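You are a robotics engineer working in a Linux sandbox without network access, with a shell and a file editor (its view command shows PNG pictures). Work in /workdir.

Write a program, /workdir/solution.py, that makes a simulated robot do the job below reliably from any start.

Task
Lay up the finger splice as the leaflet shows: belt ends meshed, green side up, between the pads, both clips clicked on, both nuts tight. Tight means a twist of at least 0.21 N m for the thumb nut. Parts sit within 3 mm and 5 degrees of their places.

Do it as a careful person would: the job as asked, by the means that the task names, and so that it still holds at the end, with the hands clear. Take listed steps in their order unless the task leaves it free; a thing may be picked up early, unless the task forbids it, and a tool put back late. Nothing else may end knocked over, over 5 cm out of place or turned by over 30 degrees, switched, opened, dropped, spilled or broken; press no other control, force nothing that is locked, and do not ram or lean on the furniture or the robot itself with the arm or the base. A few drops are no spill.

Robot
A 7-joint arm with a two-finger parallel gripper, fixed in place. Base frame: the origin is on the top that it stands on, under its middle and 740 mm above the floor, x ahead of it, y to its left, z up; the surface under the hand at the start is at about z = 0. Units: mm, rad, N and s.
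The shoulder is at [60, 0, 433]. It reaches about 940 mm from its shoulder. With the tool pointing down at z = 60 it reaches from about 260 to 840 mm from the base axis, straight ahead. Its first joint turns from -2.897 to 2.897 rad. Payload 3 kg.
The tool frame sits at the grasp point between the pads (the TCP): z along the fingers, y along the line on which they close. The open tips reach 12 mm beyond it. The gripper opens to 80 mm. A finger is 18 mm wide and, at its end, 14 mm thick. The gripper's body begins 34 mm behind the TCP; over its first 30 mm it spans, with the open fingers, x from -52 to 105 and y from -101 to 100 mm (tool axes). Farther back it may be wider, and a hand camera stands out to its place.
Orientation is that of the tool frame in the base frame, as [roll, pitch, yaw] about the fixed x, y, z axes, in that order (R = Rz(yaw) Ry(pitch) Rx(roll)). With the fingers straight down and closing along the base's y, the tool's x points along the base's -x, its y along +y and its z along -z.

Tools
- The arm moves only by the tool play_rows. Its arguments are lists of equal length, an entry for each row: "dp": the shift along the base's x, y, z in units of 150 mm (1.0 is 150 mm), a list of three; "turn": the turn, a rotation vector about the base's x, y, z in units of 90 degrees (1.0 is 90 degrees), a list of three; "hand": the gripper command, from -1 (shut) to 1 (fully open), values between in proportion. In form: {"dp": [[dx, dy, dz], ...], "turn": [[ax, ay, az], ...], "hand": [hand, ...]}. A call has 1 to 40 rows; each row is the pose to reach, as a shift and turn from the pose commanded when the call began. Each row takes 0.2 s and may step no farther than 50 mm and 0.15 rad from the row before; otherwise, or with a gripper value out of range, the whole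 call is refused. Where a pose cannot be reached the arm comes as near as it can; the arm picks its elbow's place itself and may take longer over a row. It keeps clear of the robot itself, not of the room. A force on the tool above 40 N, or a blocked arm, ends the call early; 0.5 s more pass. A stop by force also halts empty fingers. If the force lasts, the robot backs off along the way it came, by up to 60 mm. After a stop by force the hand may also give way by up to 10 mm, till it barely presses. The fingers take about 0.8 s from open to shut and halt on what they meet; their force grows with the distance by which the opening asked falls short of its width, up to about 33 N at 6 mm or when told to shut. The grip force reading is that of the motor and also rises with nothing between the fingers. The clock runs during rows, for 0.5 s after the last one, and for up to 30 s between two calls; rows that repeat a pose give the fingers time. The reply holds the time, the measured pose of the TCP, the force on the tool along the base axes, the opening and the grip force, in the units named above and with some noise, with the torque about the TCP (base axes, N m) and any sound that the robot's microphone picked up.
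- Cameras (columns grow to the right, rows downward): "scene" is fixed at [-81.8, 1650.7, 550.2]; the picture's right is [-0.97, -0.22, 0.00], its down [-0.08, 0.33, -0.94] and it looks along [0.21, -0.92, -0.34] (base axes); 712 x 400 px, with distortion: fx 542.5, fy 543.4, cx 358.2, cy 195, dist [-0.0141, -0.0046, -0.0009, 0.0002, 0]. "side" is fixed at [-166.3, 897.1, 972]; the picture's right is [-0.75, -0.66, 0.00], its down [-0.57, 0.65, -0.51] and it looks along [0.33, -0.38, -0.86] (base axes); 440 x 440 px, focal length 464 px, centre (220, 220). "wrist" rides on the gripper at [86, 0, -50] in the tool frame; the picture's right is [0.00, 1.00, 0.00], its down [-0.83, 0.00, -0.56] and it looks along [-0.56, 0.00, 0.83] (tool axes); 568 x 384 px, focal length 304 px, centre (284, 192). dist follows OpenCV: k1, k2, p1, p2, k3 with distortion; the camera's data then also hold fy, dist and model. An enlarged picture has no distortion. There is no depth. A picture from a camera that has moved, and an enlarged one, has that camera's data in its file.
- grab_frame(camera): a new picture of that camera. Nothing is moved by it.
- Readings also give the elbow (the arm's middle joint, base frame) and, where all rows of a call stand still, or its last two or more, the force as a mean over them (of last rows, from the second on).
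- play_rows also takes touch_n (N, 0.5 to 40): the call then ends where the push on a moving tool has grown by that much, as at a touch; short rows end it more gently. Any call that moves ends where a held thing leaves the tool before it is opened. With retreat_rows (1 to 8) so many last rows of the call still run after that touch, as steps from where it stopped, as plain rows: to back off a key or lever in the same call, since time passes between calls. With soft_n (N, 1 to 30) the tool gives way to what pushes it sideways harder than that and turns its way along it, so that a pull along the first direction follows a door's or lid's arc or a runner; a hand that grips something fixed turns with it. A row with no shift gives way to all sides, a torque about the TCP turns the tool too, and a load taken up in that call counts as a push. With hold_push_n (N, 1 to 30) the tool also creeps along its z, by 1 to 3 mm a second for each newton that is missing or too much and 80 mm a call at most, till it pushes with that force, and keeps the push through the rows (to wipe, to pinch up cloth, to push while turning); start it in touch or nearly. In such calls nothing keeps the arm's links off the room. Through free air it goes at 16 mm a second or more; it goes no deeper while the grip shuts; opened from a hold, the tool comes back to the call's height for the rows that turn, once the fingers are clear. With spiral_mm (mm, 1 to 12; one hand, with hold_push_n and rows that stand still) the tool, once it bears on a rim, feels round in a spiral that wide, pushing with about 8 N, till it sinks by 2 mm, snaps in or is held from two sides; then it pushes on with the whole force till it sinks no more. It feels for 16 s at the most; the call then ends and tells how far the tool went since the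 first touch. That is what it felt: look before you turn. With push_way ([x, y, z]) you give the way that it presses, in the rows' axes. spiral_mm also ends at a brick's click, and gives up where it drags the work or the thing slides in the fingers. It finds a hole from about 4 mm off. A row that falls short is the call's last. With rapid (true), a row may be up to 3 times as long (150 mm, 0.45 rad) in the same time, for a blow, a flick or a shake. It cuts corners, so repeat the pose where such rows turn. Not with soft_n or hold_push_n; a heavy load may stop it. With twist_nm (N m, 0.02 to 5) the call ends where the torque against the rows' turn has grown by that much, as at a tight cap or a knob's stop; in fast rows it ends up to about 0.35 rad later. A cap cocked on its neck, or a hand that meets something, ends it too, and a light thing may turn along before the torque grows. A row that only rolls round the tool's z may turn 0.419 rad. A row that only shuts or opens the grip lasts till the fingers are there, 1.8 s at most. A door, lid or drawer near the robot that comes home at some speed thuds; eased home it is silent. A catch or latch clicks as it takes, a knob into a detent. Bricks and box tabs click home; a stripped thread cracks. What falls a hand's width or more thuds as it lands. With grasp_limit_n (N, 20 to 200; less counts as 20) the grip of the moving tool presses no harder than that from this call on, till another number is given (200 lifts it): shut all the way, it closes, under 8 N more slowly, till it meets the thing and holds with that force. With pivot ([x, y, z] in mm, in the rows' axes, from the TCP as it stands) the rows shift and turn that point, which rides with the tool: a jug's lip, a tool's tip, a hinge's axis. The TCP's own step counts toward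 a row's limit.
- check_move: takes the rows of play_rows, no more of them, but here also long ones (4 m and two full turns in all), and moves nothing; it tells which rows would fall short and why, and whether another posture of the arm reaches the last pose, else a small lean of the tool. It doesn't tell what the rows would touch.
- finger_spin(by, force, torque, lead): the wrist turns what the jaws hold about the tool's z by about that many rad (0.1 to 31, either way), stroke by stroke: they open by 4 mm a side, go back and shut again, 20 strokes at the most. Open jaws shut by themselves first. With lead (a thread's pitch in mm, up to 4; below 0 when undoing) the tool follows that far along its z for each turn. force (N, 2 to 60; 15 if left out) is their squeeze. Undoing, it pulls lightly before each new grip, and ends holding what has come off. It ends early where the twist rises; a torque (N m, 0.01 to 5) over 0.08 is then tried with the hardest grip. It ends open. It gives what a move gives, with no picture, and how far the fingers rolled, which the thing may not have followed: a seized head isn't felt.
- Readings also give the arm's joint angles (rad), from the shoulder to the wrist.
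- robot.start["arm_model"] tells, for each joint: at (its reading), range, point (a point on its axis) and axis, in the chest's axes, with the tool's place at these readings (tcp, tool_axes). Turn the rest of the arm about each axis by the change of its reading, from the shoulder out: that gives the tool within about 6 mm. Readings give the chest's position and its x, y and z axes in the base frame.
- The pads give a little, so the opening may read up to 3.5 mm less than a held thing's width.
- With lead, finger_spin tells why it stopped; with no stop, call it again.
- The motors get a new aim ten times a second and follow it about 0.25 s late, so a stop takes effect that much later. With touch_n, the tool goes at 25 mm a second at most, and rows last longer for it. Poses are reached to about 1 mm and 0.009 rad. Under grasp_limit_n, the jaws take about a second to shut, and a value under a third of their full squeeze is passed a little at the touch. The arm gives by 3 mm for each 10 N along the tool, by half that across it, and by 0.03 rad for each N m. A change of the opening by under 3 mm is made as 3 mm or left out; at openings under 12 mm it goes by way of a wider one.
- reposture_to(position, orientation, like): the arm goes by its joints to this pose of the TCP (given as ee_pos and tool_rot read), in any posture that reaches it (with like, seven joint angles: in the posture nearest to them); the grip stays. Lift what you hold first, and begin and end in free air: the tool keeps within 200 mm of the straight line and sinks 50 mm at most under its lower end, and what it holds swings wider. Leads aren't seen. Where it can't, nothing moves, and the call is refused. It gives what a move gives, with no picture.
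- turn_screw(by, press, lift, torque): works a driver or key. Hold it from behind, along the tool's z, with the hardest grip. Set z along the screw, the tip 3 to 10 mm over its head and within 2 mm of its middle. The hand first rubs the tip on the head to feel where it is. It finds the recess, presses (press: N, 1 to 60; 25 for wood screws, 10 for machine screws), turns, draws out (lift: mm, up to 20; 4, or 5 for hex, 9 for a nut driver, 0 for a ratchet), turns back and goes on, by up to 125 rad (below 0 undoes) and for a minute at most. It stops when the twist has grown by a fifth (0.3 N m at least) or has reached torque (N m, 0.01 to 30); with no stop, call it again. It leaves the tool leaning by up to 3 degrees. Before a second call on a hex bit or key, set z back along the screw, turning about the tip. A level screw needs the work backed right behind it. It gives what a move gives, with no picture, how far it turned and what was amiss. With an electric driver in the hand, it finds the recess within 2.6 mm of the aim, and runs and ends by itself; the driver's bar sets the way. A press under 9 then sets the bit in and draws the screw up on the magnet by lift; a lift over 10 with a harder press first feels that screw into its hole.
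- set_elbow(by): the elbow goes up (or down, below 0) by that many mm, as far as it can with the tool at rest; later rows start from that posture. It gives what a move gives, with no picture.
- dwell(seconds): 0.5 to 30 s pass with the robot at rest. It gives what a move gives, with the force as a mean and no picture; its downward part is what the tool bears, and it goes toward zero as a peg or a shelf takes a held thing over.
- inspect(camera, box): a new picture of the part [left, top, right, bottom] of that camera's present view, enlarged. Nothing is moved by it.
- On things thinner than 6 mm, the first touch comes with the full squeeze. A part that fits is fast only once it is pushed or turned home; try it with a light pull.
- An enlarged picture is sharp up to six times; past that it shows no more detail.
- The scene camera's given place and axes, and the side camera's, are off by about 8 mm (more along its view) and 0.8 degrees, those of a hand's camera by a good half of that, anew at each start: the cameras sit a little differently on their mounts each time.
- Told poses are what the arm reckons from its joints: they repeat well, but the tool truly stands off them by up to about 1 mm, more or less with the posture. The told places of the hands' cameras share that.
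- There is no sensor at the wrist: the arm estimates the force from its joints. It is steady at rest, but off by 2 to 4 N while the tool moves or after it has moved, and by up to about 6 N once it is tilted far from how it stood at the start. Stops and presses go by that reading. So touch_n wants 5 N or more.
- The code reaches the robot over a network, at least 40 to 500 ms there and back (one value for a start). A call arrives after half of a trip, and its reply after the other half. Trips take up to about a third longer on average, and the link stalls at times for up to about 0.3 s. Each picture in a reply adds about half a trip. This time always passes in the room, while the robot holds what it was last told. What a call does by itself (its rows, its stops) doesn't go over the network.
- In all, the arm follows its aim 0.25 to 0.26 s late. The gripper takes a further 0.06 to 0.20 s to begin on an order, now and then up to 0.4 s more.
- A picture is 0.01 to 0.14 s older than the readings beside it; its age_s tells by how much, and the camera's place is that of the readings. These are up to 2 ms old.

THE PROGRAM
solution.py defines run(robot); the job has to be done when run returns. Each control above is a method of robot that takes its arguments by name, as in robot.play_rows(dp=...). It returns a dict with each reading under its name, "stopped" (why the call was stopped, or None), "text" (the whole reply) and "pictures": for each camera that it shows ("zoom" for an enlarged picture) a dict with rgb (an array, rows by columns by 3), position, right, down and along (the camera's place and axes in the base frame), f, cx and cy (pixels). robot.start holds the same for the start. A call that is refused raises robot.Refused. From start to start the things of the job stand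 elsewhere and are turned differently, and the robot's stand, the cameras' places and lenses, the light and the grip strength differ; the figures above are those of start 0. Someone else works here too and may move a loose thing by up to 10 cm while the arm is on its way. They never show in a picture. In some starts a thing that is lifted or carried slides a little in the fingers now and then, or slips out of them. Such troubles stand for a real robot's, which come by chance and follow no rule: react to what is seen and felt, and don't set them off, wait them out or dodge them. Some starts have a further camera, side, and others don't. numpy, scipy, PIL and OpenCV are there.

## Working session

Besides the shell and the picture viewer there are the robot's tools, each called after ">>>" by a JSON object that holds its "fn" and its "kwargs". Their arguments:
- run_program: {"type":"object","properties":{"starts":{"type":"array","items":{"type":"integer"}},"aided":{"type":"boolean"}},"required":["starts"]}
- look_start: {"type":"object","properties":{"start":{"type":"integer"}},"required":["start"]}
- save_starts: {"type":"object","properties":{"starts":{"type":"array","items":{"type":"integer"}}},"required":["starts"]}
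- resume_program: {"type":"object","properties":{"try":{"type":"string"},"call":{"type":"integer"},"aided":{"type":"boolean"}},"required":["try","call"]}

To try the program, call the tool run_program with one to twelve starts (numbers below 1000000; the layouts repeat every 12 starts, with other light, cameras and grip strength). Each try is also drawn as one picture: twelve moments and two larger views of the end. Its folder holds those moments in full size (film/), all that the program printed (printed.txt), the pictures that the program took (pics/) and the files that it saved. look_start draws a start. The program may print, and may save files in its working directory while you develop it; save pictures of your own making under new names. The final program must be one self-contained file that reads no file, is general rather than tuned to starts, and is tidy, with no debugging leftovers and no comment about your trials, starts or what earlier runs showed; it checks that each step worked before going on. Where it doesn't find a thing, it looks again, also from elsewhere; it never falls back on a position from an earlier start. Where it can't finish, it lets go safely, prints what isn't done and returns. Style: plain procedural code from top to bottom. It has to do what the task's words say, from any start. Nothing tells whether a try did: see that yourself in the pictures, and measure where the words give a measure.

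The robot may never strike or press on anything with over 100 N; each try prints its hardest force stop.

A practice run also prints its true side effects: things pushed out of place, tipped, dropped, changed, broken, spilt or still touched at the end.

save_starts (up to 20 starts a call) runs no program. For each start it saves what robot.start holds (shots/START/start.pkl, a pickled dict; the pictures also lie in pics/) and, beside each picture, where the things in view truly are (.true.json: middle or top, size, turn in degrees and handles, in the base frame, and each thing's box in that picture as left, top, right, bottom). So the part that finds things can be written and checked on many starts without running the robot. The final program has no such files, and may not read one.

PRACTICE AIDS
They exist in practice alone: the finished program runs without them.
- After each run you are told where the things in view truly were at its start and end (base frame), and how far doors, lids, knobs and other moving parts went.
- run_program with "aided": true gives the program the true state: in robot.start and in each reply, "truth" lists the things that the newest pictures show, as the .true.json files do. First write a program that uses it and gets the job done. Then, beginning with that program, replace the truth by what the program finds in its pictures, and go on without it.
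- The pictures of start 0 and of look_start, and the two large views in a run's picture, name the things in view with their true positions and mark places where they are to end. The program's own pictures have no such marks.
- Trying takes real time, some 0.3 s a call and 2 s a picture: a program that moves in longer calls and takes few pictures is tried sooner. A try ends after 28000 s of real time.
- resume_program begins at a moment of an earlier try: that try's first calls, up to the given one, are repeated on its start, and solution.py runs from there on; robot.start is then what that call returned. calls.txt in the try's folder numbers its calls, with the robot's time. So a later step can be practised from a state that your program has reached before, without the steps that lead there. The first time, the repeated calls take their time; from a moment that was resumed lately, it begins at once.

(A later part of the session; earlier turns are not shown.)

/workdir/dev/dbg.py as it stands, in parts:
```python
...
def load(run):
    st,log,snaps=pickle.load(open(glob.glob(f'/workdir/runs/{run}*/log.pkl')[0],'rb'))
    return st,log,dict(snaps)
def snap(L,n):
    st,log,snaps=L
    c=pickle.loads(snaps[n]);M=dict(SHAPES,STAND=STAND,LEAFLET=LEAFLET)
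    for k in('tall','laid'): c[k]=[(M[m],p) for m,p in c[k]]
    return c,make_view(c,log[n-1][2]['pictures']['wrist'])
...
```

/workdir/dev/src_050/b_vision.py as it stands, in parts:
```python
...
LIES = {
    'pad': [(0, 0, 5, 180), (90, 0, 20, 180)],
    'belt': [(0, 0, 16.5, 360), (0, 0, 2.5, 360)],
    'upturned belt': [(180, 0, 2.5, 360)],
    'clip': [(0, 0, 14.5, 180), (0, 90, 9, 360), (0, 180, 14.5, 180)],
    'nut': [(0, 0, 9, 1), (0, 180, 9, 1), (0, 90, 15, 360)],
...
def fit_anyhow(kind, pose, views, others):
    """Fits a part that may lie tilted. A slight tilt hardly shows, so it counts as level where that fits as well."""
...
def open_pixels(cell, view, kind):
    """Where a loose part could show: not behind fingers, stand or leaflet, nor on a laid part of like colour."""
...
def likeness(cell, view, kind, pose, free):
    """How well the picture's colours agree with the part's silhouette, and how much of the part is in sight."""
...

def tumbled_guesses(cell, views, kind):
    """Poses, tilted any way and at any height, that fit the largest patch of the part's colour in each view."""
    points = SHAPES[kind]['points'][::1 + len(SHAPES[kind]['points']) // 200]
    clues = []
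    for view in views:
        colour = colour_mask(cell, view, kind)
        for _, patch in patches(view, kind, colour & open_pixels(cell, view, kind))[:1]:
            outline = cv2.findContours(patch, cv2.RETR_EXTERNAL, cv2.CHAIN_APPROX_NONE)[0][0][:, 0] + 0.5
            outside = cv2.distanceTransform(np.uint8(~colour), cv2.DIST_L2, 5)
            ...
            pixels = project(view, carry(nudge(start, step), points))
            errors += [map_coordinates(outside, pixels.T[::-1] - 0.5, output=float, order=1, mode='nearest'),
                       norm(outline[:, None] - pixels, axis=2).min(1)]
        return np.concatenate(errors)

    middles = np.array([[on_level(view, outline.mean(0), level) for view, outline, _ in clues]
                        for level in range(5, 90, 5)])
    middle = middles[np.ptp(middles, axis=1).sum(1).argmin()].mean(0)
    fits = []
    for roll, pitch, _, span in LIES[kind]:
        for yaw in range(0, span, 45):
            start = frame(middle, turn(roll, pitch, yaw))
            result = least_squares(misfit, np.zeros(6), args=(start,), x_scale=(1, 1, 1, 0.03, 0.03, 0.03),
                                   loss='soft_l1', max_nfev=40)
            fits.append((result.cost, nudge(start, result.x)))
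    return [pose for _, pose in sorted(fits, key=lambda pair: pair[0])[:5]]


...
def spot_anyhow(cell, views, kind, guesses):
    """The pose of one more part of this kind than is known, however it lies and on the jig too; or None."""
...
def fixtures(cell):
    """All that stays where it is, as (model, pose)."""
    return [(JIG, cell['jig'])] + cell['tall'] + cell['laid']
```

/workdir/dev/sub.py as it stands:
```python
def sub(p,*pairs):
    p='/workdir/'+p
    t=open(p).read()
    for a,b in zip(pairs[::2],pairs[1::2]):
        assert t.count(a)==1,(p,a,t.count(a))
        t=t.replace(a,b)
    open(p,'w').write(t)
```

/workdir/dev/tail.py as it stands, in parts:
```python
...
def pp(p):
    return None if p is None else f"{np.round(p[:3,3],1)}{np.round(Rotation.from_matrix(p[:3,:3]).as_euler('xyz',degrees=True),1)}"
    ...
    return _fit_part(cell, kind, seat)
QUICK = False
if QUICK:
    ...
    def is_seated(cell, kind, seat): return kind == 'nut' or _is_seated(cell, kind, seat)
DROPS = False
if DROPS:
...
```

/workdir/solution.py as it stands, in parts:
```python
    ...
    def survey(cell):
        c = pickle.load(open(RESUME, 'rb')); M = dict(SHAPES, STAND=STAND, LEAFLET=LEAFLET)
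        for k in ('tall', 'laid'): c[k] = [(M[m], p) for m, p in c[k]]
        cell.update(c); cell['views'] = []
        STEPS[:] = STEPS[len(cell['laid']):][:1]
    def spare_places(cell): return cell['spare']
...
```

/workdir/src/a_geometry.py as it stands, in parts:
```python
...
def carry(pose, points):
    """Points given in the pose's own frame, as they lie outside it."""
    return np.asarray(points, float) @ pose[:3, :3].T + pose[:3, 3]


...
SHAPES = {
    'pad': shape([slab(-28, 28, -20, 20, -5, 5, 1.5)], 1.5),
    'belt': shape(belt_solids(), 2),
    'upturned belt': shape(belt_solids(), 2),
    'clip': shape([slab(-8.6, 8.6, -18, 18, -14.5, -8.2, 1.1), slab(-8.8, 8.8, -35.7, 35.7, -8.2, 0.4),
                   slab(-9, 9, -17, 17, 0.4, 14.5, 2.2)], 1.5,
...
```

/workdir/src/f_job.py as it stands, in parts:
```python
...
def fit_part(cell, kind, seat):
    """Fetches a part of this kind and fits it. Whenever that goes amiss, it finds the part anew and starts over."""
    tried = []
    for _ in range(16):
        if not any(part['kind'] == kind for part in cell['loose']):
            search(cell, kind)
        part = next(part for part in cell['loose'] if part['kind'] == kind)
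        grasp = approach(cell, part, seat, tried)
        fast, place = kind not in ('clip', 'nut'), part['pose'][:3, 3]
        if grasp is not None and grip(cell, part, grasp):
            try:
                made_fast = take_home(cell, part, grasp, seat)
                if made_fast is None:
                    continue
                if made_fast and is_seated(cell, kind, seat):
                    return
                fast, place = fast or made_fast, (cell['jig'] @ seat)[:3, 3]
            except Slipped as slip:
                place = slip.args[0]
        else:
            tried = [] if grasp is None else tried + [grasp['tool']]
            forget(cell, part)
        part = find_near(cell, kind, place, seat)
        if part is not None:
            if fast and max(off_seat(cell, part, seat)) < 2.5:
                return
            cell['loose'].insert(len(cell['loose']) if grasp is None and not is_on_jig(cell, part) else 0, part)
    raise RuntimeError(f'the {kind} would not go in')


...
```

View /workdir/pics/m.png

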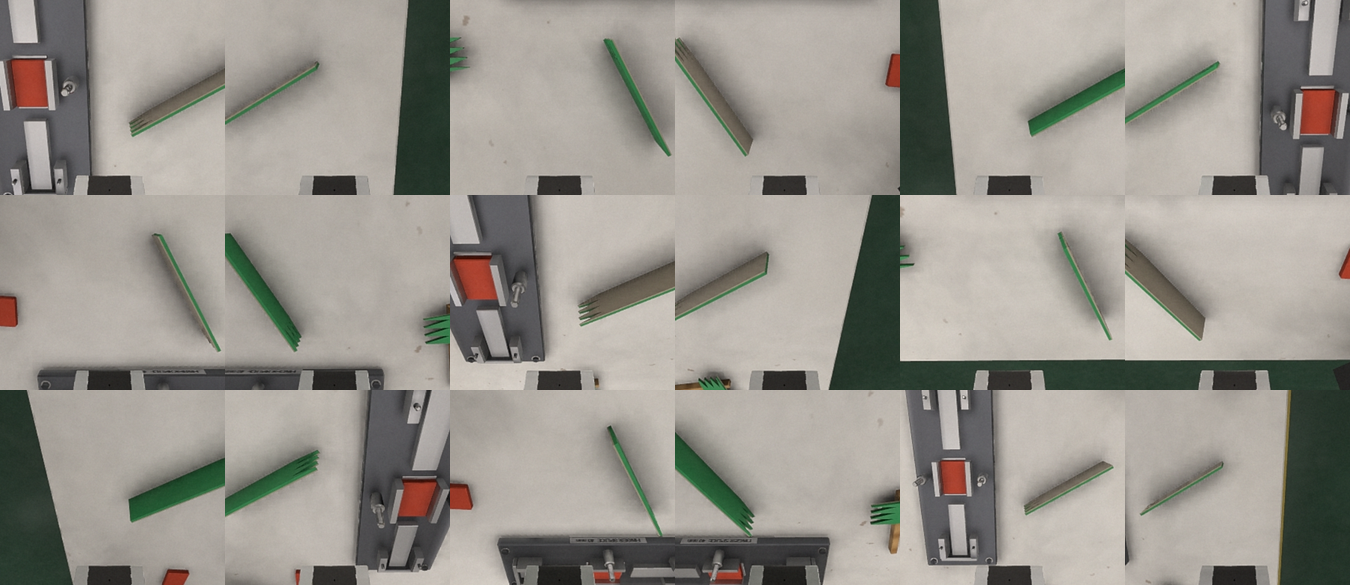

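```bash
cd /workdir; cat > /tmp/e.py <<'E'
import sys; sys.path.insert(0,'dev')
from sub import sub
sub('src/b_vision.py',
"""    fits = []
    for roll, pitch, _, span in LIES[kind]:
""",
"""    fits, on_edge = [], [(90, 0, 20, 360), (-90, 0, 20, 360)] if 'belt' in kind else []
    for roll, pitch, _, span in LIES[kind] + on_edge:
""")
E
python3 /tmp/e.py; dev/mk.sh tail.py; cat > /tmp/a.py <<'E'
import sys; sys.path.insert(0,'/workdir/dev')
from dbg import *
L=load('052_start154')
ns=[n for n in sorted(L[2]) if 7<n<=45]
for a,b in zip(ns[::2],ns[1::2]):
    c,v=snap(L,a); _,w=snap(L,b)
    t=time.time()
    for k in ('belt','upturned belt'):
        p=spot_anyhow(c,[v,w],k,[])
        print(a,b,k,pp(p), f'{time.time()-t:.1f}')
        if p is None:
            scene = dict(c, laid=c['laid'] + [(SHAPES[part['kind']], part['pose']) for part in c['loose']])
            for g in tumbled_guesses(scene,[v,w],k)[:2]:
                q,s=fit_anyhow(k,g,[v,w],fixtures(scene))
                print('      ',pp(g),pp(q),round(s,2),np.mean([likeness(scene,u,k,q,open_pixels(scene,u,k)) for u in (v,w)],0))
E
python3 /tmp/a.py 2>&1 | grep -v -i "gimbal\|return None"
```

```text
9 11 belt None 0.1
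9 11 upturned belt None 0.2
13 15 belt None 0.0
13 15 upturned belt None 0.2
17 19 belt None 0.3
17 19 upturned belt None 0.3
22 24 belt None 0.2
22 24 upturned belt None 0.3
26 28 belt None 0.0
26 28 upturned belt None 5.0
       [364.7 301.   16. ][102.8   6.9  -9.7] [363.  301.7  17.3][ 89.7   1.  -13.7] 0.72 [0.66 1.  ]
       [363.5 302.   14.6][ 78.6  -6.3 169.4] [363.2 301.5  17.6][ 90.3  -0.7 166.1] 0.63 [0.65 1.  ]
30 32 belt None 0.0
30 32 upturned belt None 0.4
34 36 belt [362.3 298.3  18.1][-90.4   0.1 -14.4] 7.0
34 36 upturned belt None 7.1
39 41 belt None 0.5
39 41 upturned belt None 0.5
43 45 belt None 0.0
43 45 upturned belt None 0.2
```

```bash
cd /workdir; cat > /tmp/e.py <<'E'
import sys; sys.path.insert(0,'dev')
from sub import sub
sub('src/b_vision.py',
"""    return [pose for _, pose in sorted(fits, key=lambda pair: pair[0])[:5]]
""",
"""    poses = [pose for _, pose in sorted(fits, key=lambda pair: pair[0])]
    return [pose for pose in poses if all(shows_colour(view, kind, pose) for view in views)][:5]
""",
"""def tumbled_guesses(""",
"""def shows_colour(view, kind, pose):
    \"\"\"Whether the part turns a face of its kind's colour to the camera; only a belt's two faces differ.\"\"\"
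    return 'belt' not in kind or (carry(inv(pose), view['pose'][:3, 3])[2] > 0) == (kind == 'belt')


def tumbled_guesses(""")
E
python3 /tmp/e.py; dev/mk.sh tail.py; python3 /tmp/a.py 2>&1 | grep -v -i "gimbal\|return None" | grep -v "None 0"; python3 dev/craft.py 050_start154 108 belt 363.1 300.2 2.2 180 0 -14.4
```

```text
26 28 upturned belt [363.1 301.2  17.9][-90.3   0.3 -14.1] 4.6
34 36 belt [362.3 298.3  18.1][-90.4   0.1 -14.4] 6.8
34 36 upturned belt None 6.8
```

>>> {"fn": "resume_program", "kwargs": {"try": "050_start154", "call": 108}}

```text
start 154: the program ran to its end; ended at 352 s after 50 calls; force stops 0; side effects: none; picture: runs/053_start154/film.png
truly, at the start (base frame, mm): fingered belt end middle [591.0, 470.0, 17.0], turned -124.0 degrees; silicone pad middle [319.0, 153.0, 5.0], turned -168.0 degrees; fingered belt end middle [652.0, 428.0, 17.0], turned -124.0 degrees; silicone pad middle [211.0, 109.0, 5.0], turned -139.0 degrees; pressure plate middle [521.0, -31.0, 6.0], turned 115.0 degrees; hold-down clip middle [766.0, 171.0, 9.0], turned -77.0 degrees; thumb nut middle [354.0, -172.0, 9.0], turned -146.0 degrees; hold-down clip middle [840.0, 309.0, 9.0], turned 50.0 degrees; thumb nut middle [238.0, -109.0, 9.0], turned -149.0 degrees; belt rest middle [626.0, 457.0, 7.0], turned -124.0 degrees
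truly, at the end (base frame, mm): fingered belt end middle [528.0, 202.0, 29.0], turned -135.0 degrees; silicone pad middle [481.0, 156.0, 21.0], turned 45.0 degrees; fingered belt end middle [363.0, 300.0, 20.0], turned -15.0 degrees; silicone pad middle [211.0, 109.0, 5.0], turned -139.0 degrees; pressure plate middle [521.0, -31.0, 6.0], turned 115.0 degrees; hold-down clip middle [766.0, 171.0, 9.0], turned -77.0 degrees; thumb nut middle [354.0, -172.0, 9.0], turned -146.0 degrees; hold-down clip middle [840.0, 309.0, 9.0], turned 50.0 degrees; thumb nut middle [238.0, -109.0, 9.0], turned -149.0 degrees; leaflet middle [747.0, -70.0, 133.0], turned -132.0 degrees; belt rest middle [627.0, 456.0, 7.0], turned -124.0 degrees
The splice is laid up.
```

```bash
cd /workdir; cut -c1-230 runs/053_start154/trace.txt
```

```text
[0 0s] STEP 1 belt
[2 245s] tidy_arm done 
[3 245s] choose_grasp belt polar [397.61  52.65  15.88 -23.02  -9.75 -67.05] w 40 open 62 cost 14.1 final False 
[5 250s] look_again False [363.1 300.2   2.2][180.    0.  -14.4] 
[7 256s] tidy_arm done 
[28 305s] find_near belt near [363.1 300.2   2.2] -> [362.9 301.   17.7][-90.4   0.4 -14. ] in jig [ 20.6 186.1  17.9][-90.4   0.3 -59.3] off [319.9   33.39] (8.0s)
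[30 316s] tidy_arm done 
[31 316s] choose_grasp belt polar [714.36  41.61  22.25  -0.08  -0.02  14.37] w 40 open 62 cost 0.0 final True 
[33 321s] look_again True [591.5 469.4  16.4][   0.1   -0.1 -123.9] 
[36 328s] grip True opening 39.1 held [ 5.6 -0.4  5.9][179.9   0.    0. ] 
[38 330s] check_hold True [6.1 0.2 6. ][179.9  -0.    0. ] sup 0.88 
[42 338s] check_hold True [6.1 0.2 9.2][-179.6    0.    -0.1] sup 0.89 
[44 339s] check_hold True [6.1 0.2 9.2][-179.7    0.    -0.1] sup 0.89 
[45 343s] lower belt 0.2 [ 0.36  0.22  0.18  0.05 -0.08  0.04] 
[49 349s] is_seated True 
[49 349s] fit_part =========== belt done (9.8s)
```

```bash
cd /workdir; sed -i "s/STEPS\[len(cell\['laid'\]):\]\[:1\]/STEPS[len(cell['laid']):][:2]/" solution.py; grep -n "STEPS\[:\]" solution.py
```

```text
1716:        STEPS[:] = STEPS[len(cell['laid']):][:2]
```

>>> {"fn": "resume_program", "kwargs": {"try": "050_start154", "call": 108}}

```text
start 154: the program ran to its end; ended at 409 s after 81 calls; force stops 0; side effects: none; picture: runs/054_start154/film.png
truly, at the start (base frame, mm): fingered belt end middle [591.0, 470.0, 17.0], turned -124.0 degrees; silicone pad middle [319.0, 153.0, 5.0], turned -168.0 degrees; fingered belt end middle [652.0, 428.0, 17.0], turned -124.0 degrees; silicone pad middle [211.0, 109.0, 5.0], turned -139.0 degrees; pressure plate middle [521.0, -31.0, 6.0], turned 115.0 degrees; hold-down clip middle [766.0, 171.0, 9.0], turned -77.0 degrees; thumb nut middle [354.0, -172.0, 9.0], turned -146.0 degrees; hold-down clip middle [840.0, 309.0, 9.0], turned 50.0 degrees; thumb nut middle [238.0, -109.0, 9.0], turned -149.0 degrees; belt rest middle [626.0, 457.0, 7.0], turned -124.0 degrees
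truly, at the end (base frame, mm): fingered belt end middle [528.0, 202.0, 29.0], turned -135.0 degrees; silicone pad middle [481.0, 156.0, 21.0], turned 45.0 degrees; fingered belt end middle [435.0, 109.0, 29.0], turned 45.0 degrees; silicone pad middle [211.0, 109.0, 5.0], turned -139.0 degrees; pressure plate middle [521.0, -31.0, 6.0], turned 115.0 degrees; hold-down clip middle [766.0, 171.0, 9.0], turned -77.0 degrees; thumb nut middle [354.0, -172.0, 9.0], turned -146.0 degrees; hold-down clip middle [840.0, 309.0, 9.0], turned 50.0 degrees; thumb nut middle [238.0, -109.0, 9.0], turned -149.0 degrees; leaflet middle [747.0, -70.0, 133.0], turned -132.0 degrees; belt rest middle [626.0, 457.0, 7.0], turned -124.0 degrees
The splice is laid up.
```

```bash
cd /workdir; sed -n '/STEP 2/,$p' runs/054_start154/trace.txt | cut -c1-230
```

```text
[47 348s] STEP 2 belt
[48 348s] choose_grasp belt polar [424.39  45.51  22.25   0.01   0.38 -59.76] w 5 open 27 cost 12.0 final False 
[50 352s] look_again True [363.4 301.2  17.8][-90.2  -0.1 -14.5] 
[53 359s] grip True opening 4.7 held [-6.1  0.1  4.4][ 90.   -0.1 180. ] 
[58 371s]   ! play_rows stopped in row 2: TOUCH [-0.1, -0.8, 1.2]
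[60 375s] set_down [363.4 300.1  17.2][ 0.   0.  90.1] 
[61 375s] choose_grasp belt polar [422.54  44.1   23.21  -0.    -0.    46.03] w 40 open 62 cost 0.0 final True 
[63 378s] look_again True [371.9 300.2   2.5][-0.  -0.  90.7] 
[64 378s] choose_grasp belt polar [428.78  43.32  13.22   0.01  -0.01  47.39] w 40 open 62 cost 0.0 final True 
[66 381s] look_again True [371.7 299.8   2.5][-0.  -0.  90.7] 
[69 388s] grip True opening 38.8 held [-6.6  0.4 10.9][-179.9    0.  -179.9] 
[71 390s] check_hold True [-7.1  0.2 10.9][-179.9   -0.1 -179.9] sup 0.99 
[75 397s] check_hold True [-7.   0.2 10.8][-179.9   -0.1 -179.9] sup 0.93 
[76 401s] lower belt 0.2 [0.48 0.19 0.16 0.04 0.03 0.15] 
[80 406s] is_seated True 
[80 406s] fit_part =========== belt done (3.3s)
```

```bash
cd /workdir; cat > /tmp/e.py <<'E'
import sys; sys.path.insert(0,'dev')
from sub import sub
sub('src/f_job.py',
"""            except Slipped as slip:
                place = slip.args[0]
""",
"""            except Slipped as slip:
                print(f'The {kind} slipped out of the fingers; looking for it.')
                place = slip.args[0]
""")
E
python3 /tmp/e.py; cp -r src dev/src_055; dev/mk.sh tail.py; sed -i 's/^QUICK = False/QUICK = True/; s/^DROPS = False/DROPS = True/' solution.py; cat dev/sum.sh
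```

```text
#!/bin/bash
cd /workdir
for d in runs/$1_*; do echo ${d#runs/} $(grep fit_part $d/trace.txt | sed -E 's/\[([0-9]+) .*=== ([a-z]+).*/\1/' | awk '{printf "%d ", $1-p; p=$1}') "| slips $(grep -c 'left the tool' $d/trace.txt) unseated $(grep -c 'is_seated False' $d/trace.txt) nograsp $(grep -c 'choose_grasp .* None' $d/trace.txt) lost $(grep -c 'find_near.*None' $d/trace.txt) failed $(grep -c FAILED $d/trace.txt) force $(grep -c 'passed its limit' $d/trace.txt) refused $(grep -c REFUSED $d/trace.txt) gripF $(grep -c 'grip False' $d/trace.txt) holdF $(grep -c 'check_hold False' $d/trace.txt)"; done
```

>>> {"fn": "run_program", "kwargs": {"starts": [156,157,158,159,160,161,162,163,164,165,166,167]}}

```text
start 156: the program ran to its end; ended at 799 s after 419 calls; force stops 0; side effects: none; picture: runs/055_start156/film.png
truly, at the start (base frame, mm): fingered belt end middle [119.0, 717.0, 17.0], turned -51.0 degrees; silicone pad middle [131.0, 269.0, 5.0], turned -39.0 degrees; fingered belt end middle [176.0, 763.0, 17.0], turned -51.0 degrees; silicone pad middle [242.0, 49.0, 5.0], turned 158.0 degrees; pressure plate middle [376.0, -34.0, 6.0], turned 65.0 degrees; hold-down clip middle [363.0, 694.0, 14.0], turned -77.0 degrees; thumb nut middle [379.0, 233.0, 9.0], turned -58.0 degrees; hold-down clip middle [348.0, 619.0, 14.0], turned -118.0 degrees; thumb nut middle [274.0, 154.0, 9.0], turned -57.0 degrees; belt rest middle [142.0, 747.0, 7.0], turned -51.0 degrees
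truly, at the end (base frame, mm): fingered belt end middle [230.0, 516.0, 28.0], turned -90.0 degrees; silicone pad middle [230.0, 450.0, 21.0], turned 90.0 degrees; fingered belt end middle [230.0, 385.0, 28.0], turned 90.0 degrees; silicone pad middle [230.0, 450.0, 36.0], turned -90.0 degrees; pressure plate middle [230.0, 450.0, 47.0], turned -90.0 degrees; hold-down clip middle [230.0, 572.0, 46.0], turned -90.0 degrees; thumb nut middle [278.0, 450.0, 69.0], turned 114.0 degrees; hold-down clip middle [230.0, 328.0, 46.0], turned 90.0 degrees; thumb nut middle [182.0, 450.0, 69.0], turned 81.0 degrees; belt rest middle [142.0, 747.0, 7.0], turned -51.0 degrees; leaflet middle [567.0, 428.0, 133.0], turned -101.0 degrees
The pad slipped out of the fingers; looking for it.
The belt slipped out of the fingers; looking for it.
The belt slipped out of the fingers; looking for it.
The clip slipped out of the fingers; looking for it.
The clip slipped out of the fingers; looking for it.
The pad slipped out of the fingers; looking for it.
The plate slipped out of the fingers; looking for it.
The nut slipped out of the fingers; looking for it.
The nut slipped out of the fingers; looking for it.
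The splice is laid up.

start 157: the program ran to its end; ended at 443 s after 185 calls; force stops 0; side effects: none; picture: runs/055_start157/film.png
truly, at the start (base frame, mm): fingered belt end middle [616.0, 545.0, 17.0], turned -102.0 degrees; silicone pad middle [287.0, 198.0, 5.0], turned -92.0 degrees; fingered belt end middle [688.0, 529.0, 17.0], turned -102.0 degrees; silicone pad middle [319.0, 9.0, 5.0], turned -107.0 degrees; pressure plate middle [568.0, 98.0, 6.0], turned 14.0 degrees; hold-down clip middle [726.0, 391.0, 9.0], turned 33.0 degrees; thumb nut middle [459.0, -42.0, 9.0], turned -121.0 degrees; hold-down clip middle [726.0, 276.0, 9.0], turned -24.0 degrees; thumb nut middle [415.0, -88.0, 9.0], turned -151.0 degrees; leaflet middle [739.0, -7.0, 133.0], turned -136.0 degrees
truly, at the end (base frame, mm): fingered belt end middle [528.0, 273.0, 29.0], turned -135.0 degrees; silicone pad middle [481.0, 226.0, 21.0], turned 45.0 degrees; fingered belt end middle [466.0, 264.0, 36.0], turned 47.0 degrees; silicone pad middle [319.0, 9.0, 5.0], turned -107.0 degrees; pressure plate middle [568.0, 98.0, 6.0], turned 14.0 degrees; hold-down clip middle [726.0, 391.0, 9.0], turned 33.0 degrees; thumb nut middle [459.0, -42.0, 9.0], turned -121.0 degrees; hold-down clip middle [726.0, 276.0, 9.0], turned -24.0 degrees; thumb nut middle [415.0, -88.0, 9.0], turned -151.0 degrees
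The pad slipped out of the fingers; looking for it.
The belt slipped out of the fingers; looking for it.
The belt slipped out of the fingers; looking for it.
Stopped: no belt was found. Not done: right belt end, right clip, left clip, upper pad, pressure plate, back nut, front nut

start 158: the program ran to its end; ended at 1517 s after 483 calls; force stops 1, the hardest at 51 N; side effects: none; picture: runs/055_start158/film.png
truly, at the start (base frame, mm): fingered belt end middle [559.0, 470.0, 17.0], turned -121.0 degrees; silicone pad middle [239.0, 20.0, 5.0], turned -132.0 degrees; fingered belt end middle [622.0, 432.0, 17.0], turned -121.0 degrees; silicone pad middle [277.0, -66.0, 5.0], turned -153.0 degrees; pressure plate middle [258.0, -286.0, 6.0], turned -25.0 degrees; hold-down clip middle [709.0, 267.0, 9.0], turned -134.0 degrees; thumb nut middle [320.0, -137.0, 9.0], turned 162.0 degrees; hold-down clip middle [834.0, 274.0, 14.0], turned -135.0 degrees; thumb nut middle [229.0, -123.0, 9.0], turned -108.0 degrees; leaflet middle [641.0, -87.0, 133.0], turned -146.0 degrees; roll of belting middle [311.0, -495.0, 20.0], turned 45.0 degrees
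truly, at the end (base frame, mm): fingered belt end middle [435.0, 109.0, 28.0], turned 45.0 degrees; silicone pad middle [481.0, 156.0, 21.0], turned -135.0 degrees; fingered belt end middle [528.0, 202.0, 28.0], turned -135.0 degrees; silicone pad middle [481.0, 156.0, 36.0], turned -134.0 degrees; pressure plate middle [481.0, 155.0, 47.0], turned 46.0 degrees; hold-down clip middle [395.0, 69.0, 46.0], turned 45.0 degrees; thumb nut middle [544.0, -18.0, 9.0], turned 165.0 degrees; hold-down clip middle [567.0, 242.0, 46.0], turned -135.0 degrees; thumb nut middle [515.0, 122.0, 69.0], turned -71.0 degrees; leaflet middle [641.0, -87.0, 133.0], turned -146.0 degrees
The pad slipped out of the fingers; looking for it.
The belt slipped out of the fingers; looking for it.
The belt slipped out of the fingers; looking for it.
The clip slipped out of the fingers; looking for it.
The clip slipped out of the fingers; looking for it.
The pad slipped out of the fingers; looking for it.
The plate slipped out of the fingers; looking for it.
The nut slipped out of the fingers; looking for it.
Stopped: the nut would not go in. Not done: front nut

start 159: the program ran to its end; ended at 1043 s after 552 calls; force stops 0; side effects: none; picture: runs/055_start159/film.png
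truly, at the start (base frame, mm): fingered belt end middle [681.0, 431.0, 17.0], turned -141.0 degrees; silicone pad middle [244.0, 128.0, 5.0], turned -162.0 degrees; fingered belt end middle [727.0, 373.0, 17.0], turned -141.0 degrees; silicone pad middle [187.0, -52.0, 5.0], turned -128.0 degrees; pressure plate middle [435.0, -66.0, 6.0], turned 161.0 degrees; hold-down clip middle [681.0, 221.0, 9.0], turned 45.0 degrees; thumb nut middle [353.0, -21.0, 9.0], turned -142.0 degrees; hold-down clip middle [807.0, 302.0, 9.0], turned -80.0 degrees; thumb nut middle [308.0, -50.0, 9.0], turned -165.0 degrees; leaflet middle [668.0, -120.0, 133.0], turned -140.0 degrees
truly, at the end (base frame, mm): fingered belt end middle [434.0, 109.0, 28.0], turned 45.0 degrees; silicone pad middle [481.0, 156.0, 21.0], turned 45.0 degrees; fingered belt end middle [528.0, 203.0, 28.0], turned -135.0 degrees; silicone pad middle [481.0, 155.0, 36.0], turned 45.0 degrees; pressure plate middle [481.0, 156.0, 47.0], turned -135.0 degrees; hold-down clip middle [395.0, 69.0, 46.0], turned -135.0 degrees; thumb nut middle [515.0, 122.0, 69.0], turned -16.0 degrees; hold-down clip middle [567.0, 242.0, 46.0], turned 45.0 degrees; thumb nut middle [447.0, 189.0, 69.0], turned 20.0 degrees; leaflet middle [668.0, -120.0, 133.0], turned -140.0 degrees; belt rest middle [712.0, 407.0, 7.0], turned -141.0 degrees
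The pad slipped out of the fingers; looking for it.
The belt slipped out of the fingers; looking for it.
The belt slipped out of the fingers; looking for it.
The clip slipped out of the fingers; looking for it.
The clip slipped out of the fingers; looking for it.
The clip slipped out of the fingers; looking for it.
The pad slipped out of the fingers; looking for it.
The plate slipped out of the fingers; looking for it.
The nut slipped out of the fingers; looking for it.
The nut slipped out of the fingers; looking for it.
The nut slipped out of the fingers; looking for it.
The splice is laid up.

start 160: the program ran to its end; ended at 1184 s after 531 calls; force stops 0; side effects: none; picture: runs/055_start160/film.png
truly, at the start (base frame, mm): fingered belt end middle [585.0, 331.0, 17.0], turned -146.0 degrees; silicone pad middle [256.0, -143.0, 5.0], turned -110.0 degrees; fingered belt end middle [626.0, 269.0, 17.0], turned -146.0 degrees; silicone pad middle [137.0, -175.0, 5.0], turned -143.0 degrees; pressure plate middle [445.0, -78.0, 6.0], turned -75.0 degrees; hold-down clip middle [623.0, 47.0, 9.0], turned -34.0 degrees; thumb nut middle [334.0, -225.0, 9.0], turned -170.0 degrees; hold-down clip middle [820.0, 270.0, 9.0], turned 16.0 degrees; thumb nut middle [186.0, -212.0, 9.0], turned 158.0 degrees; belt rest middle [613.0, 305.0, 7.0], turned -146.0 degrees
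truly, at the end (base frame, mm): fingered belt end middle [457.0, 132.0, 28.0], turned -135.0 degrees; silicone pad middle [411.0, 85.0, 21.0], turned 45.0 degrees; fingered belt end middle [363.0, 38.0, 28.0], turned 45.0 degrees; silicone pad middle [410.0, 85.0, 36.0], turned 45.0 degrees; pressure plate middle [411.0, 85.0, 47.0], turned 45.0 degrees; hold-down clip middle [324.0, -1.0, 46.0], turned -135.0 degrees; thumb nut middle [444.0, 51.0, 69.0], turned -22.0 degrees; hold-down clip middle [496.0, 171.0, 46.0], turned 45.0 degrees; thumb nut middle [376.0, 119.0, 69.0], turned -69.0 degrees; belt rest middle [614.0, 304.0, 7.0], turned -146.0 degrees; leaflet middle [745.0, -93.0, 133.0], turned -138.0 degrees
The pad slipped out of the fingers; looking for it.
The belt slipped out of the fingers; looking for it.
The belt slipped out of the fingers; looking for it.
The clip slipped out of the fingers; looking for it.
The clip slipped out of the fingers; looking for it.
The pad slipped out of the fingers; looking for it.
The pad slipped out of the fingers; looking for it.
The plate slipped out of the fingers; looking for it.
The nut slipped out of the fingers; looking for it.
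The nut slipped out of the fingers; looking for it.
The splice is laid up.

start 161: the program ran to its end; ended at 987 s after 458 calls; force stops 1, the hardest at 40 N; side effects: none; picture: runs/055_start161/film.png
truly, at the start (base frame, mm): fingered belt end middle [608.0, 409.0, 17.0], turned -108.0 degrees; silicone pad middle [193.0, 31.0, 5.0], turned -14.0 degrees; fingered belt end middle [679.0, 386.0, 17.0], turned -108.0 degrees; silicone pad middle [225.0, -55.0, 5.0], turned -113.0 degrees; pressure plate middle [540.0, -26.0, 6.0], turned 155.0 degrees; hold-down clip middle [775.0, 190.0, 9.0], turned 50.0 degrees; thumb nut middle [311.0, -67.0, 9.0], turned -105.0 degrees; hold-down clip middle [818.0, 344.0, 9.0], turned -46.0 degrees; thumb nut middle [243.0, -138.0, 9.0], turned -168.0 degrees; leaflet middle [757.0, -61.0, 133.0], turned -134.0 degrees
truly, at the end (base frame, mm): fingered belt end middle [528.0, 202.0, 29.0], turned -135.0 degrees; silicone pad middle [480.0, 155.0, 21.0], turned 45.0 degrees; fingered belt end middle [434.0, 109.0, 29.0], turned 45.0 degrees; silicone pad middle [225.0, -55.0, 5.0], turned -113.0 degrees; pressure plate middle [540.0, -26.0, 6.0], turned 155.0 degrees; hold-down clip middle [366.0, 300.0, 38.0], turned 51.0 degrees; thumb nut middle [311.0, -67.0, 9.0], turned -105.0 degrees; hold-down clip middle [363.0, 300.0, 14.0], turned 45.0 degrees; thumb nut middle [243.0, -138.0, 9.0], turned -168.0 degrees
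The pad slipped out of the fingers; looking for it.
The belt slipped out of the fingers; looking for it.
The belt slipped out of the fingers; looking for it.
The clip slipped out of the fingers; looking for it.
Stopped: the clip would not go in. Not done: right clip, left clip, upper pad, pressure plate, back nut, front nut

start 162: the program ran to its end; ended at 1103 s after 585 calls; force stops 0; side effects: none; picture: runs/055_start162/film.png
truly, at the start (base frame, mm): fingered belt end middle [598.0, 355.0, 17.0], turned -154.0 degrees; silicone pad middle [191.0, 23.0, 5.0], turned -119.0 degrees; fingered belt end middle [630.0, 288.0, 17.0], turned -154.0 degrees; silicone pad middle [143.0, -133.0, 5.0], turned 68.0 degrees; pressure plate middle [464.0, -50.0, 6.0], turned 30.0 degrees; hold-down clip middle [576.0, 98.0, 14.0], turned -158.0 degrees; thumb nut middle [244.0, -213.0, 9.0], turned -133.0 degrees; hold-down clip middle [680.0, 125.0, 9.0], turned 108.0 degrees; thumb nut middle [98.0, -221.0, 9.0], turned 137.0 degrees; leaflet middle [612.0, -234.0, 133.0], turned -135.0 degrees
truly, at the end (base frame, mm): fingered belt end middle [364.0, 38.0, 28.0], turned 45.0 degrees; silicone pad middle [410.0, 85.0, 21.0], turned 45.0 degrees; fingered belt end middle [457.0, 131.0, 28.0], turned -135.0 degrees; silicone pad middle [410.0, 85.0, 36.0], turned -135.0 degrees; pressure plate middle [410.0, 84.0, 47.0], turned 45.0 degrees; hold-down clip middle [324.0, -1.0, 46.0], turned -135.0 degrees; thumb nut middle [444.0, 51.0, 69.0], turned -2.0 degrees; hold-down clip middle [496.0, 171.0, 46.0], turned 45.0 degrees; thumb nut middle [376.0, 119.0, 69.0], turned -55.0 degrees; belt rest middle [622.0, 324.0, 7.0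], turned -154.0 degrees; leaflet middle [612.0, -234.0, 133.0], turned -135.0 degrees
The pad slipped out of the fingers; looking for it.
The pad slipped out of the fingers; looking for it.
The belt slipped out of the fingers; looking for it.
The belt slipped out of the fingers; looking for it.
The belt slipped out of the fingers; looking for it.
The clip slipped out of the fingers; looking for it.
The clip slipped out of the fingers; looking for it.
The pad slipped out of the fingers; looking for it.
The plate slipped out of the fingers; looking for it.
The nut slipped out of the fingers; looking for it.
The nut slipped out of the fingers; looking for it.
The splice is laid up.

start 163: the program ran to its end; ended at 909 s after 447 calls; force stops 0; side effects: none; picture: runs/055_start163/film.png
truly, at the start (base frame, mm): fingered belt end middle [131.0, 784.0, 17.0], turned -109.0 degrees; silicone pad middle [78.0, 310.0, 5.0], turned -125.0 degrees; fingered belt end middle [201.0, 760.0, 17.0], turned -109.0 degrees; silicone pad middle [192.0, 77.0, 5.0], turned -101.0 degrees; pressure plate middle [372.0, 382.0, 6.0], turned -131.0 degrees; hold-down clip middle [369.0, 687.0, 14.0], turned -95.0 degrees; thumb nut middle [290.0, 155.0, 9.0], turned -4.0 degrees; hold-down clip middle [432.0, 738.0, 9.0], turned -81.0 degrees; thumb nut middle [414.0, 133.0, 9.0], turned -124.0 degrees; leaflet middle [567.0, 419.0, 133.0], turned -87.0 degrees
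truly, at the end (base frame, mm): fingered belt end middle [230.0, 385.0, 28.0], turned 90.0 degrees; silicone pad middle [229.0, 451.0, 21.0], turned -90.0 degrees; fingered belt end middle [230.0, 517.0, 28.0], turned -90.0 degrees; silicone pad middle [229.0, 450.0, 36.0], turned -90.0 degrees; pressure plate middle [229.0, 450.0, 47.0], turned -90.0 degrees; hold-down clip middle [230.0, 328.0, 46.0], turned -90.0 degrees; thumb nut middle [182.0, 450.0, 69.0], turned -66.0 degrees; hold-down clip middle [230.0, 572.0, 46.0], turned 90.0 degrees; thumb nut middle [278.0, 450.0, 69.0], turned -8.0 degrees; belt rest middle [169.0, 781.0, 7.0], turned -109.0 degrees; leaflet middle [567.0, 419.0, 133.0], turned -87.0 degrees
The pad slipped out of the fingers; looking for it.
The belt slipped out of the fingers; looking for it.
The belt slipped out of the fingers; looking for it.
The clip slipped out of the fingers; looking for it.
The clip slipped out of the fingers; looking for it.
The pad slipped out of the fingers; looking for it.
The plate slipped out of the fingers; looking for it.
The nut slipped out of the fingers; looking for it.
The nut slipped out of the fingers; looking for it.
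The splice is laid up.

start 164: the program ran to its end; ended at 979 s after 524 calls; force stops 0; side effects: none; picture: runs/055_start164/film.png
truly, at the start (base frame, mm): fingered belt end middle [590.0, 573.0, 17.0], turned -111.0 degrees; silicone pad middle [268.0, 228.0, 5.0], turned -96.0 degrees; fingered belt end middle [659.0, 547.0, 17.0], turned -111.0 degrees; silicone pad middle [186.0, 142.0, 5.0], turned -155.0 degrees; pressure plate middle [508.0, 109.0, 6.0], turned -106.0 degrees; hold-down clip middle [633.0, 301.0, 14.0], turned -136.0 degrees; thumb nut middle [375.0, -5.0, 9.0], turned -123.0 degrees; hold-down clip middle [715.0, 413.0, 9.0], turned -94.0 degrees; thumb nut middle [281.0, 13.0, 9.0], turned -167.0 degrees; roll of belting middle [311.0, -354.0, 20.0], turned 45.0 degrees
truly, at the end (base frame, mm): fingered belt end middle [528.0, 343.0, 28.0], turned -135.0 degrees; silicone pad middle [481.0, 297.0, 21.0], turned -135.0 degrees; fingered belt end middle [435.0, 250.0, 28.0], turned 45.0 degrees; silicone pad middle [481.0, 297.0, 36.0], turned -135.0 degrees; pressure plate middle [481.0, 297.0, 47.0], turned 45.0 degrees; hold-down clip middle [395.0, 211.0, 46.0], turned 45.0 degrees; thumb nut middle [447.0, 331.0, 69.0], turned -11.0 degrees; hold-down clip middle [567.0, 383.0, 46.0], turned 45.0 degrees; thumb nut middle [515.0, 263.0, 69.0], turned -89.0 degrees; belt rest middle [628.0, 568.0, 7.0], turned -111.0 degrees; leaflet middle [785.0, 97.0, 133.0], turned -133.0 degrees
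The pad slipped out of the fingers; looking for it.
The belt slipped out of the fingers; looking for it.
The belt slipped out of the fingers; looking for it.
The clip slipped out of the fingers; looking for it.
The clip slipped out of the fingers; looking for it.
The pad slipped out of the fingers; looking for it.
The plate slipped out of the fingers; looking for it.
The nut slipped out of the fingers; looking for it.
The nut slipped out of the fingers; looking for it.
The splice is laid up.

start 165: the program ran to its end; ended at 1139 s after 518 calls; force stops 0; side effects: none; picture: runs/055_start165/film.png
truly, at the start (base frame, mm): fingered belt end middle [757.0, -105.0, 17.0], turned -146.0 degrees; silicone pad middle [230.0, -246.0, 5.0], turned -151.0 degrees; fingered belt end middle [799.0, -166.0, 17.0], turned -146.0 degrees; silicone pad middle [144.0, -150.0, 5.0], turned -54.0 degrees; pressure plate middle [374.0, -372.0, 6.0], turned -110.0 degrees; hold-down clip middle [687.0, -305.0, 14.0], turned -158.0 degrees; thumb nut middle [152.0, -337.0, 9.0], turned -151.0 degrees; hold-down clip middle [714.0, -389.0, 9.0], turned 61.0 degrees; thumb nut middle [119.0, -271.0, 9.0], turned -162.0 degrees; leaflet middle [428.0, -561.0, 133.0], turned 175.0 degrees
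truly, at the end (base frame, mm): fingered belt end middle [517.0, -230.0, 28.0], turned -180.0 degrees; silicone pad middle [450.0, -230.0, 21.0], turned 1.0 degrees; fingered belt end middle [384.0, -230.0, 28.0], turned 0.0 degrees; silicone pad middle [451.0, -230.0, 36.0], turned 179.0 degrees; pressure plate middle [450.0, -230.0, 47.0], turned 0.0 degrees; hold-down clip middle [328.0, -230.0, 46.0], turned 0.0 degrees; thumb nut middle [450.0, -278.0, 69.0], turned 172.0 degrees; hold-down clip middle [572.0, -230.0, 46.0], turned -180.0 degrees; thumb nut middle [450.0, -182.0, 69.0], turned -94.0 degrees; leaflet middle [428.0, -561.0, 133.0], turned 175.0 degrees; belt rest middle [785.0, -131.0, 7.0], turned -146.0 degrees
The pad slipped out of the fingers; looking for it.
The belt slipped out of the fingers; looking for it.
The belt slipped out of the fingers; looking for it.
The belt slipped out of the fingers; looking for it.
The clip slipped out of the fingers; looking for it.
The clip slipped out of the fingers; looking for it.
The pad slipped out of the fingers; looking for it.
The plate slipped out of the fingers; looking for it.
The nut slipped out of the fingers; looking for it.
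The nut slipped out of the fingers; looking for it.
The splice is laid up.

start 166: the program ran to its end; ended at 1473 s after 688 calls; force stops 0; side effects: none; picture: runs/055_start166/film.png
truly, at the start (base frame, mm): fingered belt end middle [591.0, 470.0, 17.0], turned -124.0 degrees; silicone pad middle [319.0, 153.0, 5.0], turned -168.0 degrees; fingered belt end middle [652.0, 428.0, 17.0], turned -124.0 degrees; silicone pad middle [211.0, 109.0, 5.0], turned -139.0 degrees; pressure plate middle [521.0, -31.0, 6.0], turned 115.0 degrees; hold-down clip middle [766.0, 171.0, 9.0], turned -77.0 degrees; thumb nut middle [354.0, -172.0, 9.0], turned -146.0 degrees; hold-down clip middle [840.0, 309.0, 9.0], turned 50.0 degrees; thumb nut middle [238.0, -109.0, 9.0], turned -149.0 degrees; leaflet middle [747.0, -70.0, 133.0], turned -132.0 degrees
truly, at the end (base frame, mm): fingered belt end middle [434.0, 109.0, 28.0], turned 45.0 degrees; silicone pad middle [481.0, 155.0, 21.0], turned -135.0 degrees; fingered belt end middle [528.0, 202.0, 28.0], turned -135.0 degrees; silicone pad middle [481.0, 156.0, 36.0], turned -135.0 degrees; pressure plate middle [482.0, 155.0, 47.0], turned -135.0 degrees; hold-down clip middle [395.0, 69.0, 46.0], turned 46.0 degrees; thumb nut middle [447.0, 189.0, 69.0], turned -95.0 degrees; hold-down clip middle [567.0, 242.0, 46.0], turned 45.0 degrees; thumb nut middle [515.0, 122.0, 69.0], turned -134.0 degrees; belt rest middle [625.0, 457.0, 7.0], turned -124.0 degrees; leaflet middle [747.0, -70.0, 133.0], turned -132.0 degrees
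The pad slipped out of the fingers; looking for it.
The belt slipped out of the fingers; looking for it.
The belt slipped out of the fingers; looking for it.
The belt slipped out of the fingers; looking for it.
The clip slipped out of the fingers; looking for it.
The clip slipped out of the fingers; looking for it.
The pad slipped out of the fingers; looking for it.
The plate slipped out of the fingers; looking for it.
The nut slipped out of the fingers; looking for it.
The nut slipped out of the fingers; looking for it.
The nut slipped out of the fingers; looking for it.
The nut slipped out of the fingers; looking for it.
The splice is laid up.

start 167: the program ran to its end; ended at 956 s after 474 calls; force stops 0; side effects: none; picture: runs/055_start167/film.png
truly, at the start (base frame, mm): fingered belt end middle [758.0, -187.0, 17.0], turned 177.0 degrees; silicone pad middle [219.0, -228.0, 5.0], turned 107.0 degrees; fingered belt end middle [754.0, -261.0, 17.0], turned 177.0 degrees; silicone pad middle [64.0, -331.0, 5.0], turned 171.0 degrees; pressure plate middle [271.0, -24.0, 6.0], turned -109.0 degrees; hold-down clip middle [674.0, -435.0, 14.0], turned 167.0 degrees; thumb nut middle [233.0, -297.0, 9.0], turned 177.0 degrees; hold-down clip middle [767.0, -414.0, 9.0], turned 30.0 degrees; thumb nut middle [5.0, -230.0, 9.0], turned -7.0 degrees; belt rest middle [765.0, -225.0, 7.0], turned 177.0 degrees
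truly, at the end (base frame, mm): fingered belt end middle [386.0, -230.0, 28.0], turned 0.0 degrees; silicone pad middle [450.0, -230.0, 21.0], turned 0.0 degrees; fingered belt end middle [517.0, -230.0, 28.0], turned -180.0 degrees; silicone pad middle [450.0, -230.0, 36.0], turned 180.0 degrees; pressure plate middle [450.0, -231.0, 47.0], turned 0.0 degrees; hold-down clip middle [328.0, -230.0, 46.0], turned 0.0 degrees; thumb nut middle [450.0, -278.0, 69.0], turned 151.0 degrees; hold-down clip middle [572.0, -230.0, 46.0], turned 0.0 degrees; thumb nut middle [450.0, -182.0, 69.0], turned -159.0 degrees; leaflet middle [378.0, -494.0, 133.0], turned -170.0 degrees; belt rest middle [765.0, -225.0, 7.0], turned 177.0 degrees
The pad slipped out of the fingers; looking for it.
The belt slipped out of the fingers; looking for it.
The belt slipped out of the fingers; looking for it.
The clip slipped out of the fingers; looking for it.
The clip slipped out of the fingers; looking for it.
The pad slipped out of the fingers; looking for it.
The plate slipped out of the fingers; looking for it.
The nut slipped out of the fingers; looking for it.
The nut slipped out of the fingers; looking for it.
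The splice is laid up.
```

```bash
cd /workdir; sed -n '/STEP 3/,$p' runs/055_start161/trace.txt | grep -v "check_move\|tidy_arm" | cut -c1-200 | head -50
```

```text
[184 369s] STEP 3 clip
[185 369s] choose_grasp clip polar [756.5   13.78  26.5    0.    -0.   -45.29] w 18 open 40 cost 10.0 final False 
[187 374s] look_again True [774.7 189.1   9. ][-159.5   89.9 -109.3] 
[188 374s] choose_grasp clip polar [739.31  14.82  14.02  -0.05   0.04 -54.66] w 29 open 51 cost 10.0 final False 
[190 377s] look_again True [774.9 189.4   9. ][-149.2   89.9  -99.1] 
[193 383s] grip True opening 28.2 held [-0.  -0.1  5. ][-34.6 -89.8 -55.6] 
[201 402s] set_down [362.8 299.6   9.6][-170.3   90.     0. ] 
[202 402s] choose_grasp clip polar [417.21  46.41  17.23 -20.74 -13.96 -56.07] w 34 open 56 cost 14.5 final False 
[204 407s] look_again False [362.8 299.6   9.6][-170.3   90.     0. ] 
[210 422s] find_near clip near [362.83 299.62   9.55] -> [362.9 299.8  11.1][  11.1   88.3 -178.7] in jig [ 20.2 184.8  11.7][ 10.7  88.2 135.6] off [247.52  54.9 ] (3.4s)
[211 422s] choose_grasp clip polar [417.59  46.4   19.19 -19.52 -12.71 -56.08] w 34 open 56 cost 14.4 final False 
[213 430s] look_again True [363.  299.3   9.1][  81.2   90.  -108.5] 
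[214 430s] choose_grasp clip polar [417.12  46.37  16.78 -20.76 -13.93 -56.13] w 34 open 56 cost 14.5 final False 
[216 432s] look_again True [363.  299.2   9.2][  45.7   90.  -144. ] 
[219 439s] grip True opening 33.5 held [-10.9  -0.1  13.5][179.7 -65.    0.2] 
[226 456s] set_down [362.5 299.9  14.2][   0.     0.  -129.8] (3.4s)
[227 456s] choose_grasp clip polar [425.97  44.75  28.2    0.     0.     5.42] w 34 open 56 cost 0.0 final True 
[229 460s] look_again False [362.5 299.9  14.2][   0.     0.  -129.8] 
[254 527s] find_near clip near [362.51 299.9   14.2 ] -> [361.1 300.3  14.6][-0.   0.  51.4] in jig [ 19.3 186.4  15.2][0.  0.  6.1] off [237.06  30.38] (20.6s)
[255 527s] choose_grasp clip polar [425.24  44.93  28.6   -0.     0.     6.48] w 34 open 56 cost 0.0 final True 
[257 536s] look_again True [361.9 299.7  14.9][-0.   0.  51.4] 
[260 542s] grip True opening 33.5 held [ 0.   0.3 14.2][179.9  -0.  180. ] 
[262 544s] check_hold True [ 0.1 -0.1 14.3][ 179.9   -0.  -180. ] sup 0.98 
[264 547s] FORCED DROP at [-68.8  50.   88.1][0.  0.  1.8]
[273 562s] find_near clip near [396.3 142.1 101.7] -> [332.7 126.2  14.6][-176.5   -0.4 -132.7] in jig [-124.5   84.3   15.2][-176.5   -0.4 -178.1] off [156.46  60.28] (3.7s)
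[274 562s] choose_grasp clip polar [299.88  25.14  17.18 -21.9   -8.5  -67.76] w 18 open 40 cost 12.8 final False 
[276 571s] look_again True [332.7 126.2  15.2][-176.6    0.  -132.6] 
[279 578s] grip True opening 17.7 held [-1.   0.2  2.3][-19.9  -0.  -90. ] 
[286 595s] set_down [362.8 299.9  35.1][ 90.   -0.  -42.8] 
[287 595s] choose_grasp clip polar [418.68  44.68  39.6   -0.    -0.     2.55] w 18 open 40 cost 10.0 final False 
[289 600s] look_again False [362.8 299.9  35.1][ 90.   -0.  -42.8] 
[327 689s] find_near clip near [362.78 299.92  35.1 ] -> None (11.3s)
[334 700s] search clip 
[335 700s] choose_grasp clip polar [821.44  24.12  16.97  10.87 -31.17  19.25] w 29 open 34 cost 13.7 final False 
[337 707s] look_again False [818.1 343.5   9. ][ 15.4  90.  -31.2] 
[342 717s] find_near clip near [818.07 343.48   9.  ] -> [818.2 343.1   9. ][-12.7  90.  -58.7] in jig [ 370.9 -108.7    9.3][-144.8   90.   123.9] off [542.53  57.29] (3.4s)
[343 717s] choose_grasp clip polar [821.43  24.08  16.97  11.27 -31.02  19.98] w 29 open 34 cost 13.8 final False 
[346 729s] look_again True [817.5 343.6   8.3][ 16.8  90.  -29.9] 
[349 736s] grip True opening 28.2 held [-5.1 -0.6 13.7][ 90.2 -56.8  -0.3] 
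[356 754s] set_down [461.5 399.7   9.1][106.8  90.    0. ] (3.2s)
[359 762s] choose_grasp clip polar [553.03  44.11  16.77  12.16 -21.85  29.1 ] w 34 open 56 cost 14.4 final False 
[361 767s] look_again False [461.5 399.7   9.1][106.8  90.    0. ] 
[371 789s] find_near clip near [461.5 399.7   9.1] -> [461.5 400.3   8.8][   3.9   90.  -103.1] in jig [161.  185.3   9.4][-79.2  90.  128.4] off [370.02  57.41] (8.2s)
[372 789s] choose_grasp clip polar [553.41  44.17  16.68  12.03 -21.91  28.78] w 34 open 56 cost 14.4 final False 
[374 799s] look_again True [460.9 400.5   9.2][ 27.4  90.  -79.7] 
[377 805s] grip True opening 33.2 held [-10.6   0.2  13.6][179.8 -65.2  -0.1] 
[384 822s] set_down [362.7 300.3  14.7][  -0.     0.  -137.4] (3.5s)
[385 822s] choose_grasp clip polar [426.41  44.77  28.68   0.    -0.    -2.16] w 34 open 56 cost 0.0 final True 
[387 826s] look_again True [341.6 277.9  14.5][ -0.   0. 139.] 
[388 826s] choose_grasp clip polar [395.62  44.63  28.47  -0.03  -0.01  94.36] w 34 open 56 cost 0.0 final True 
```

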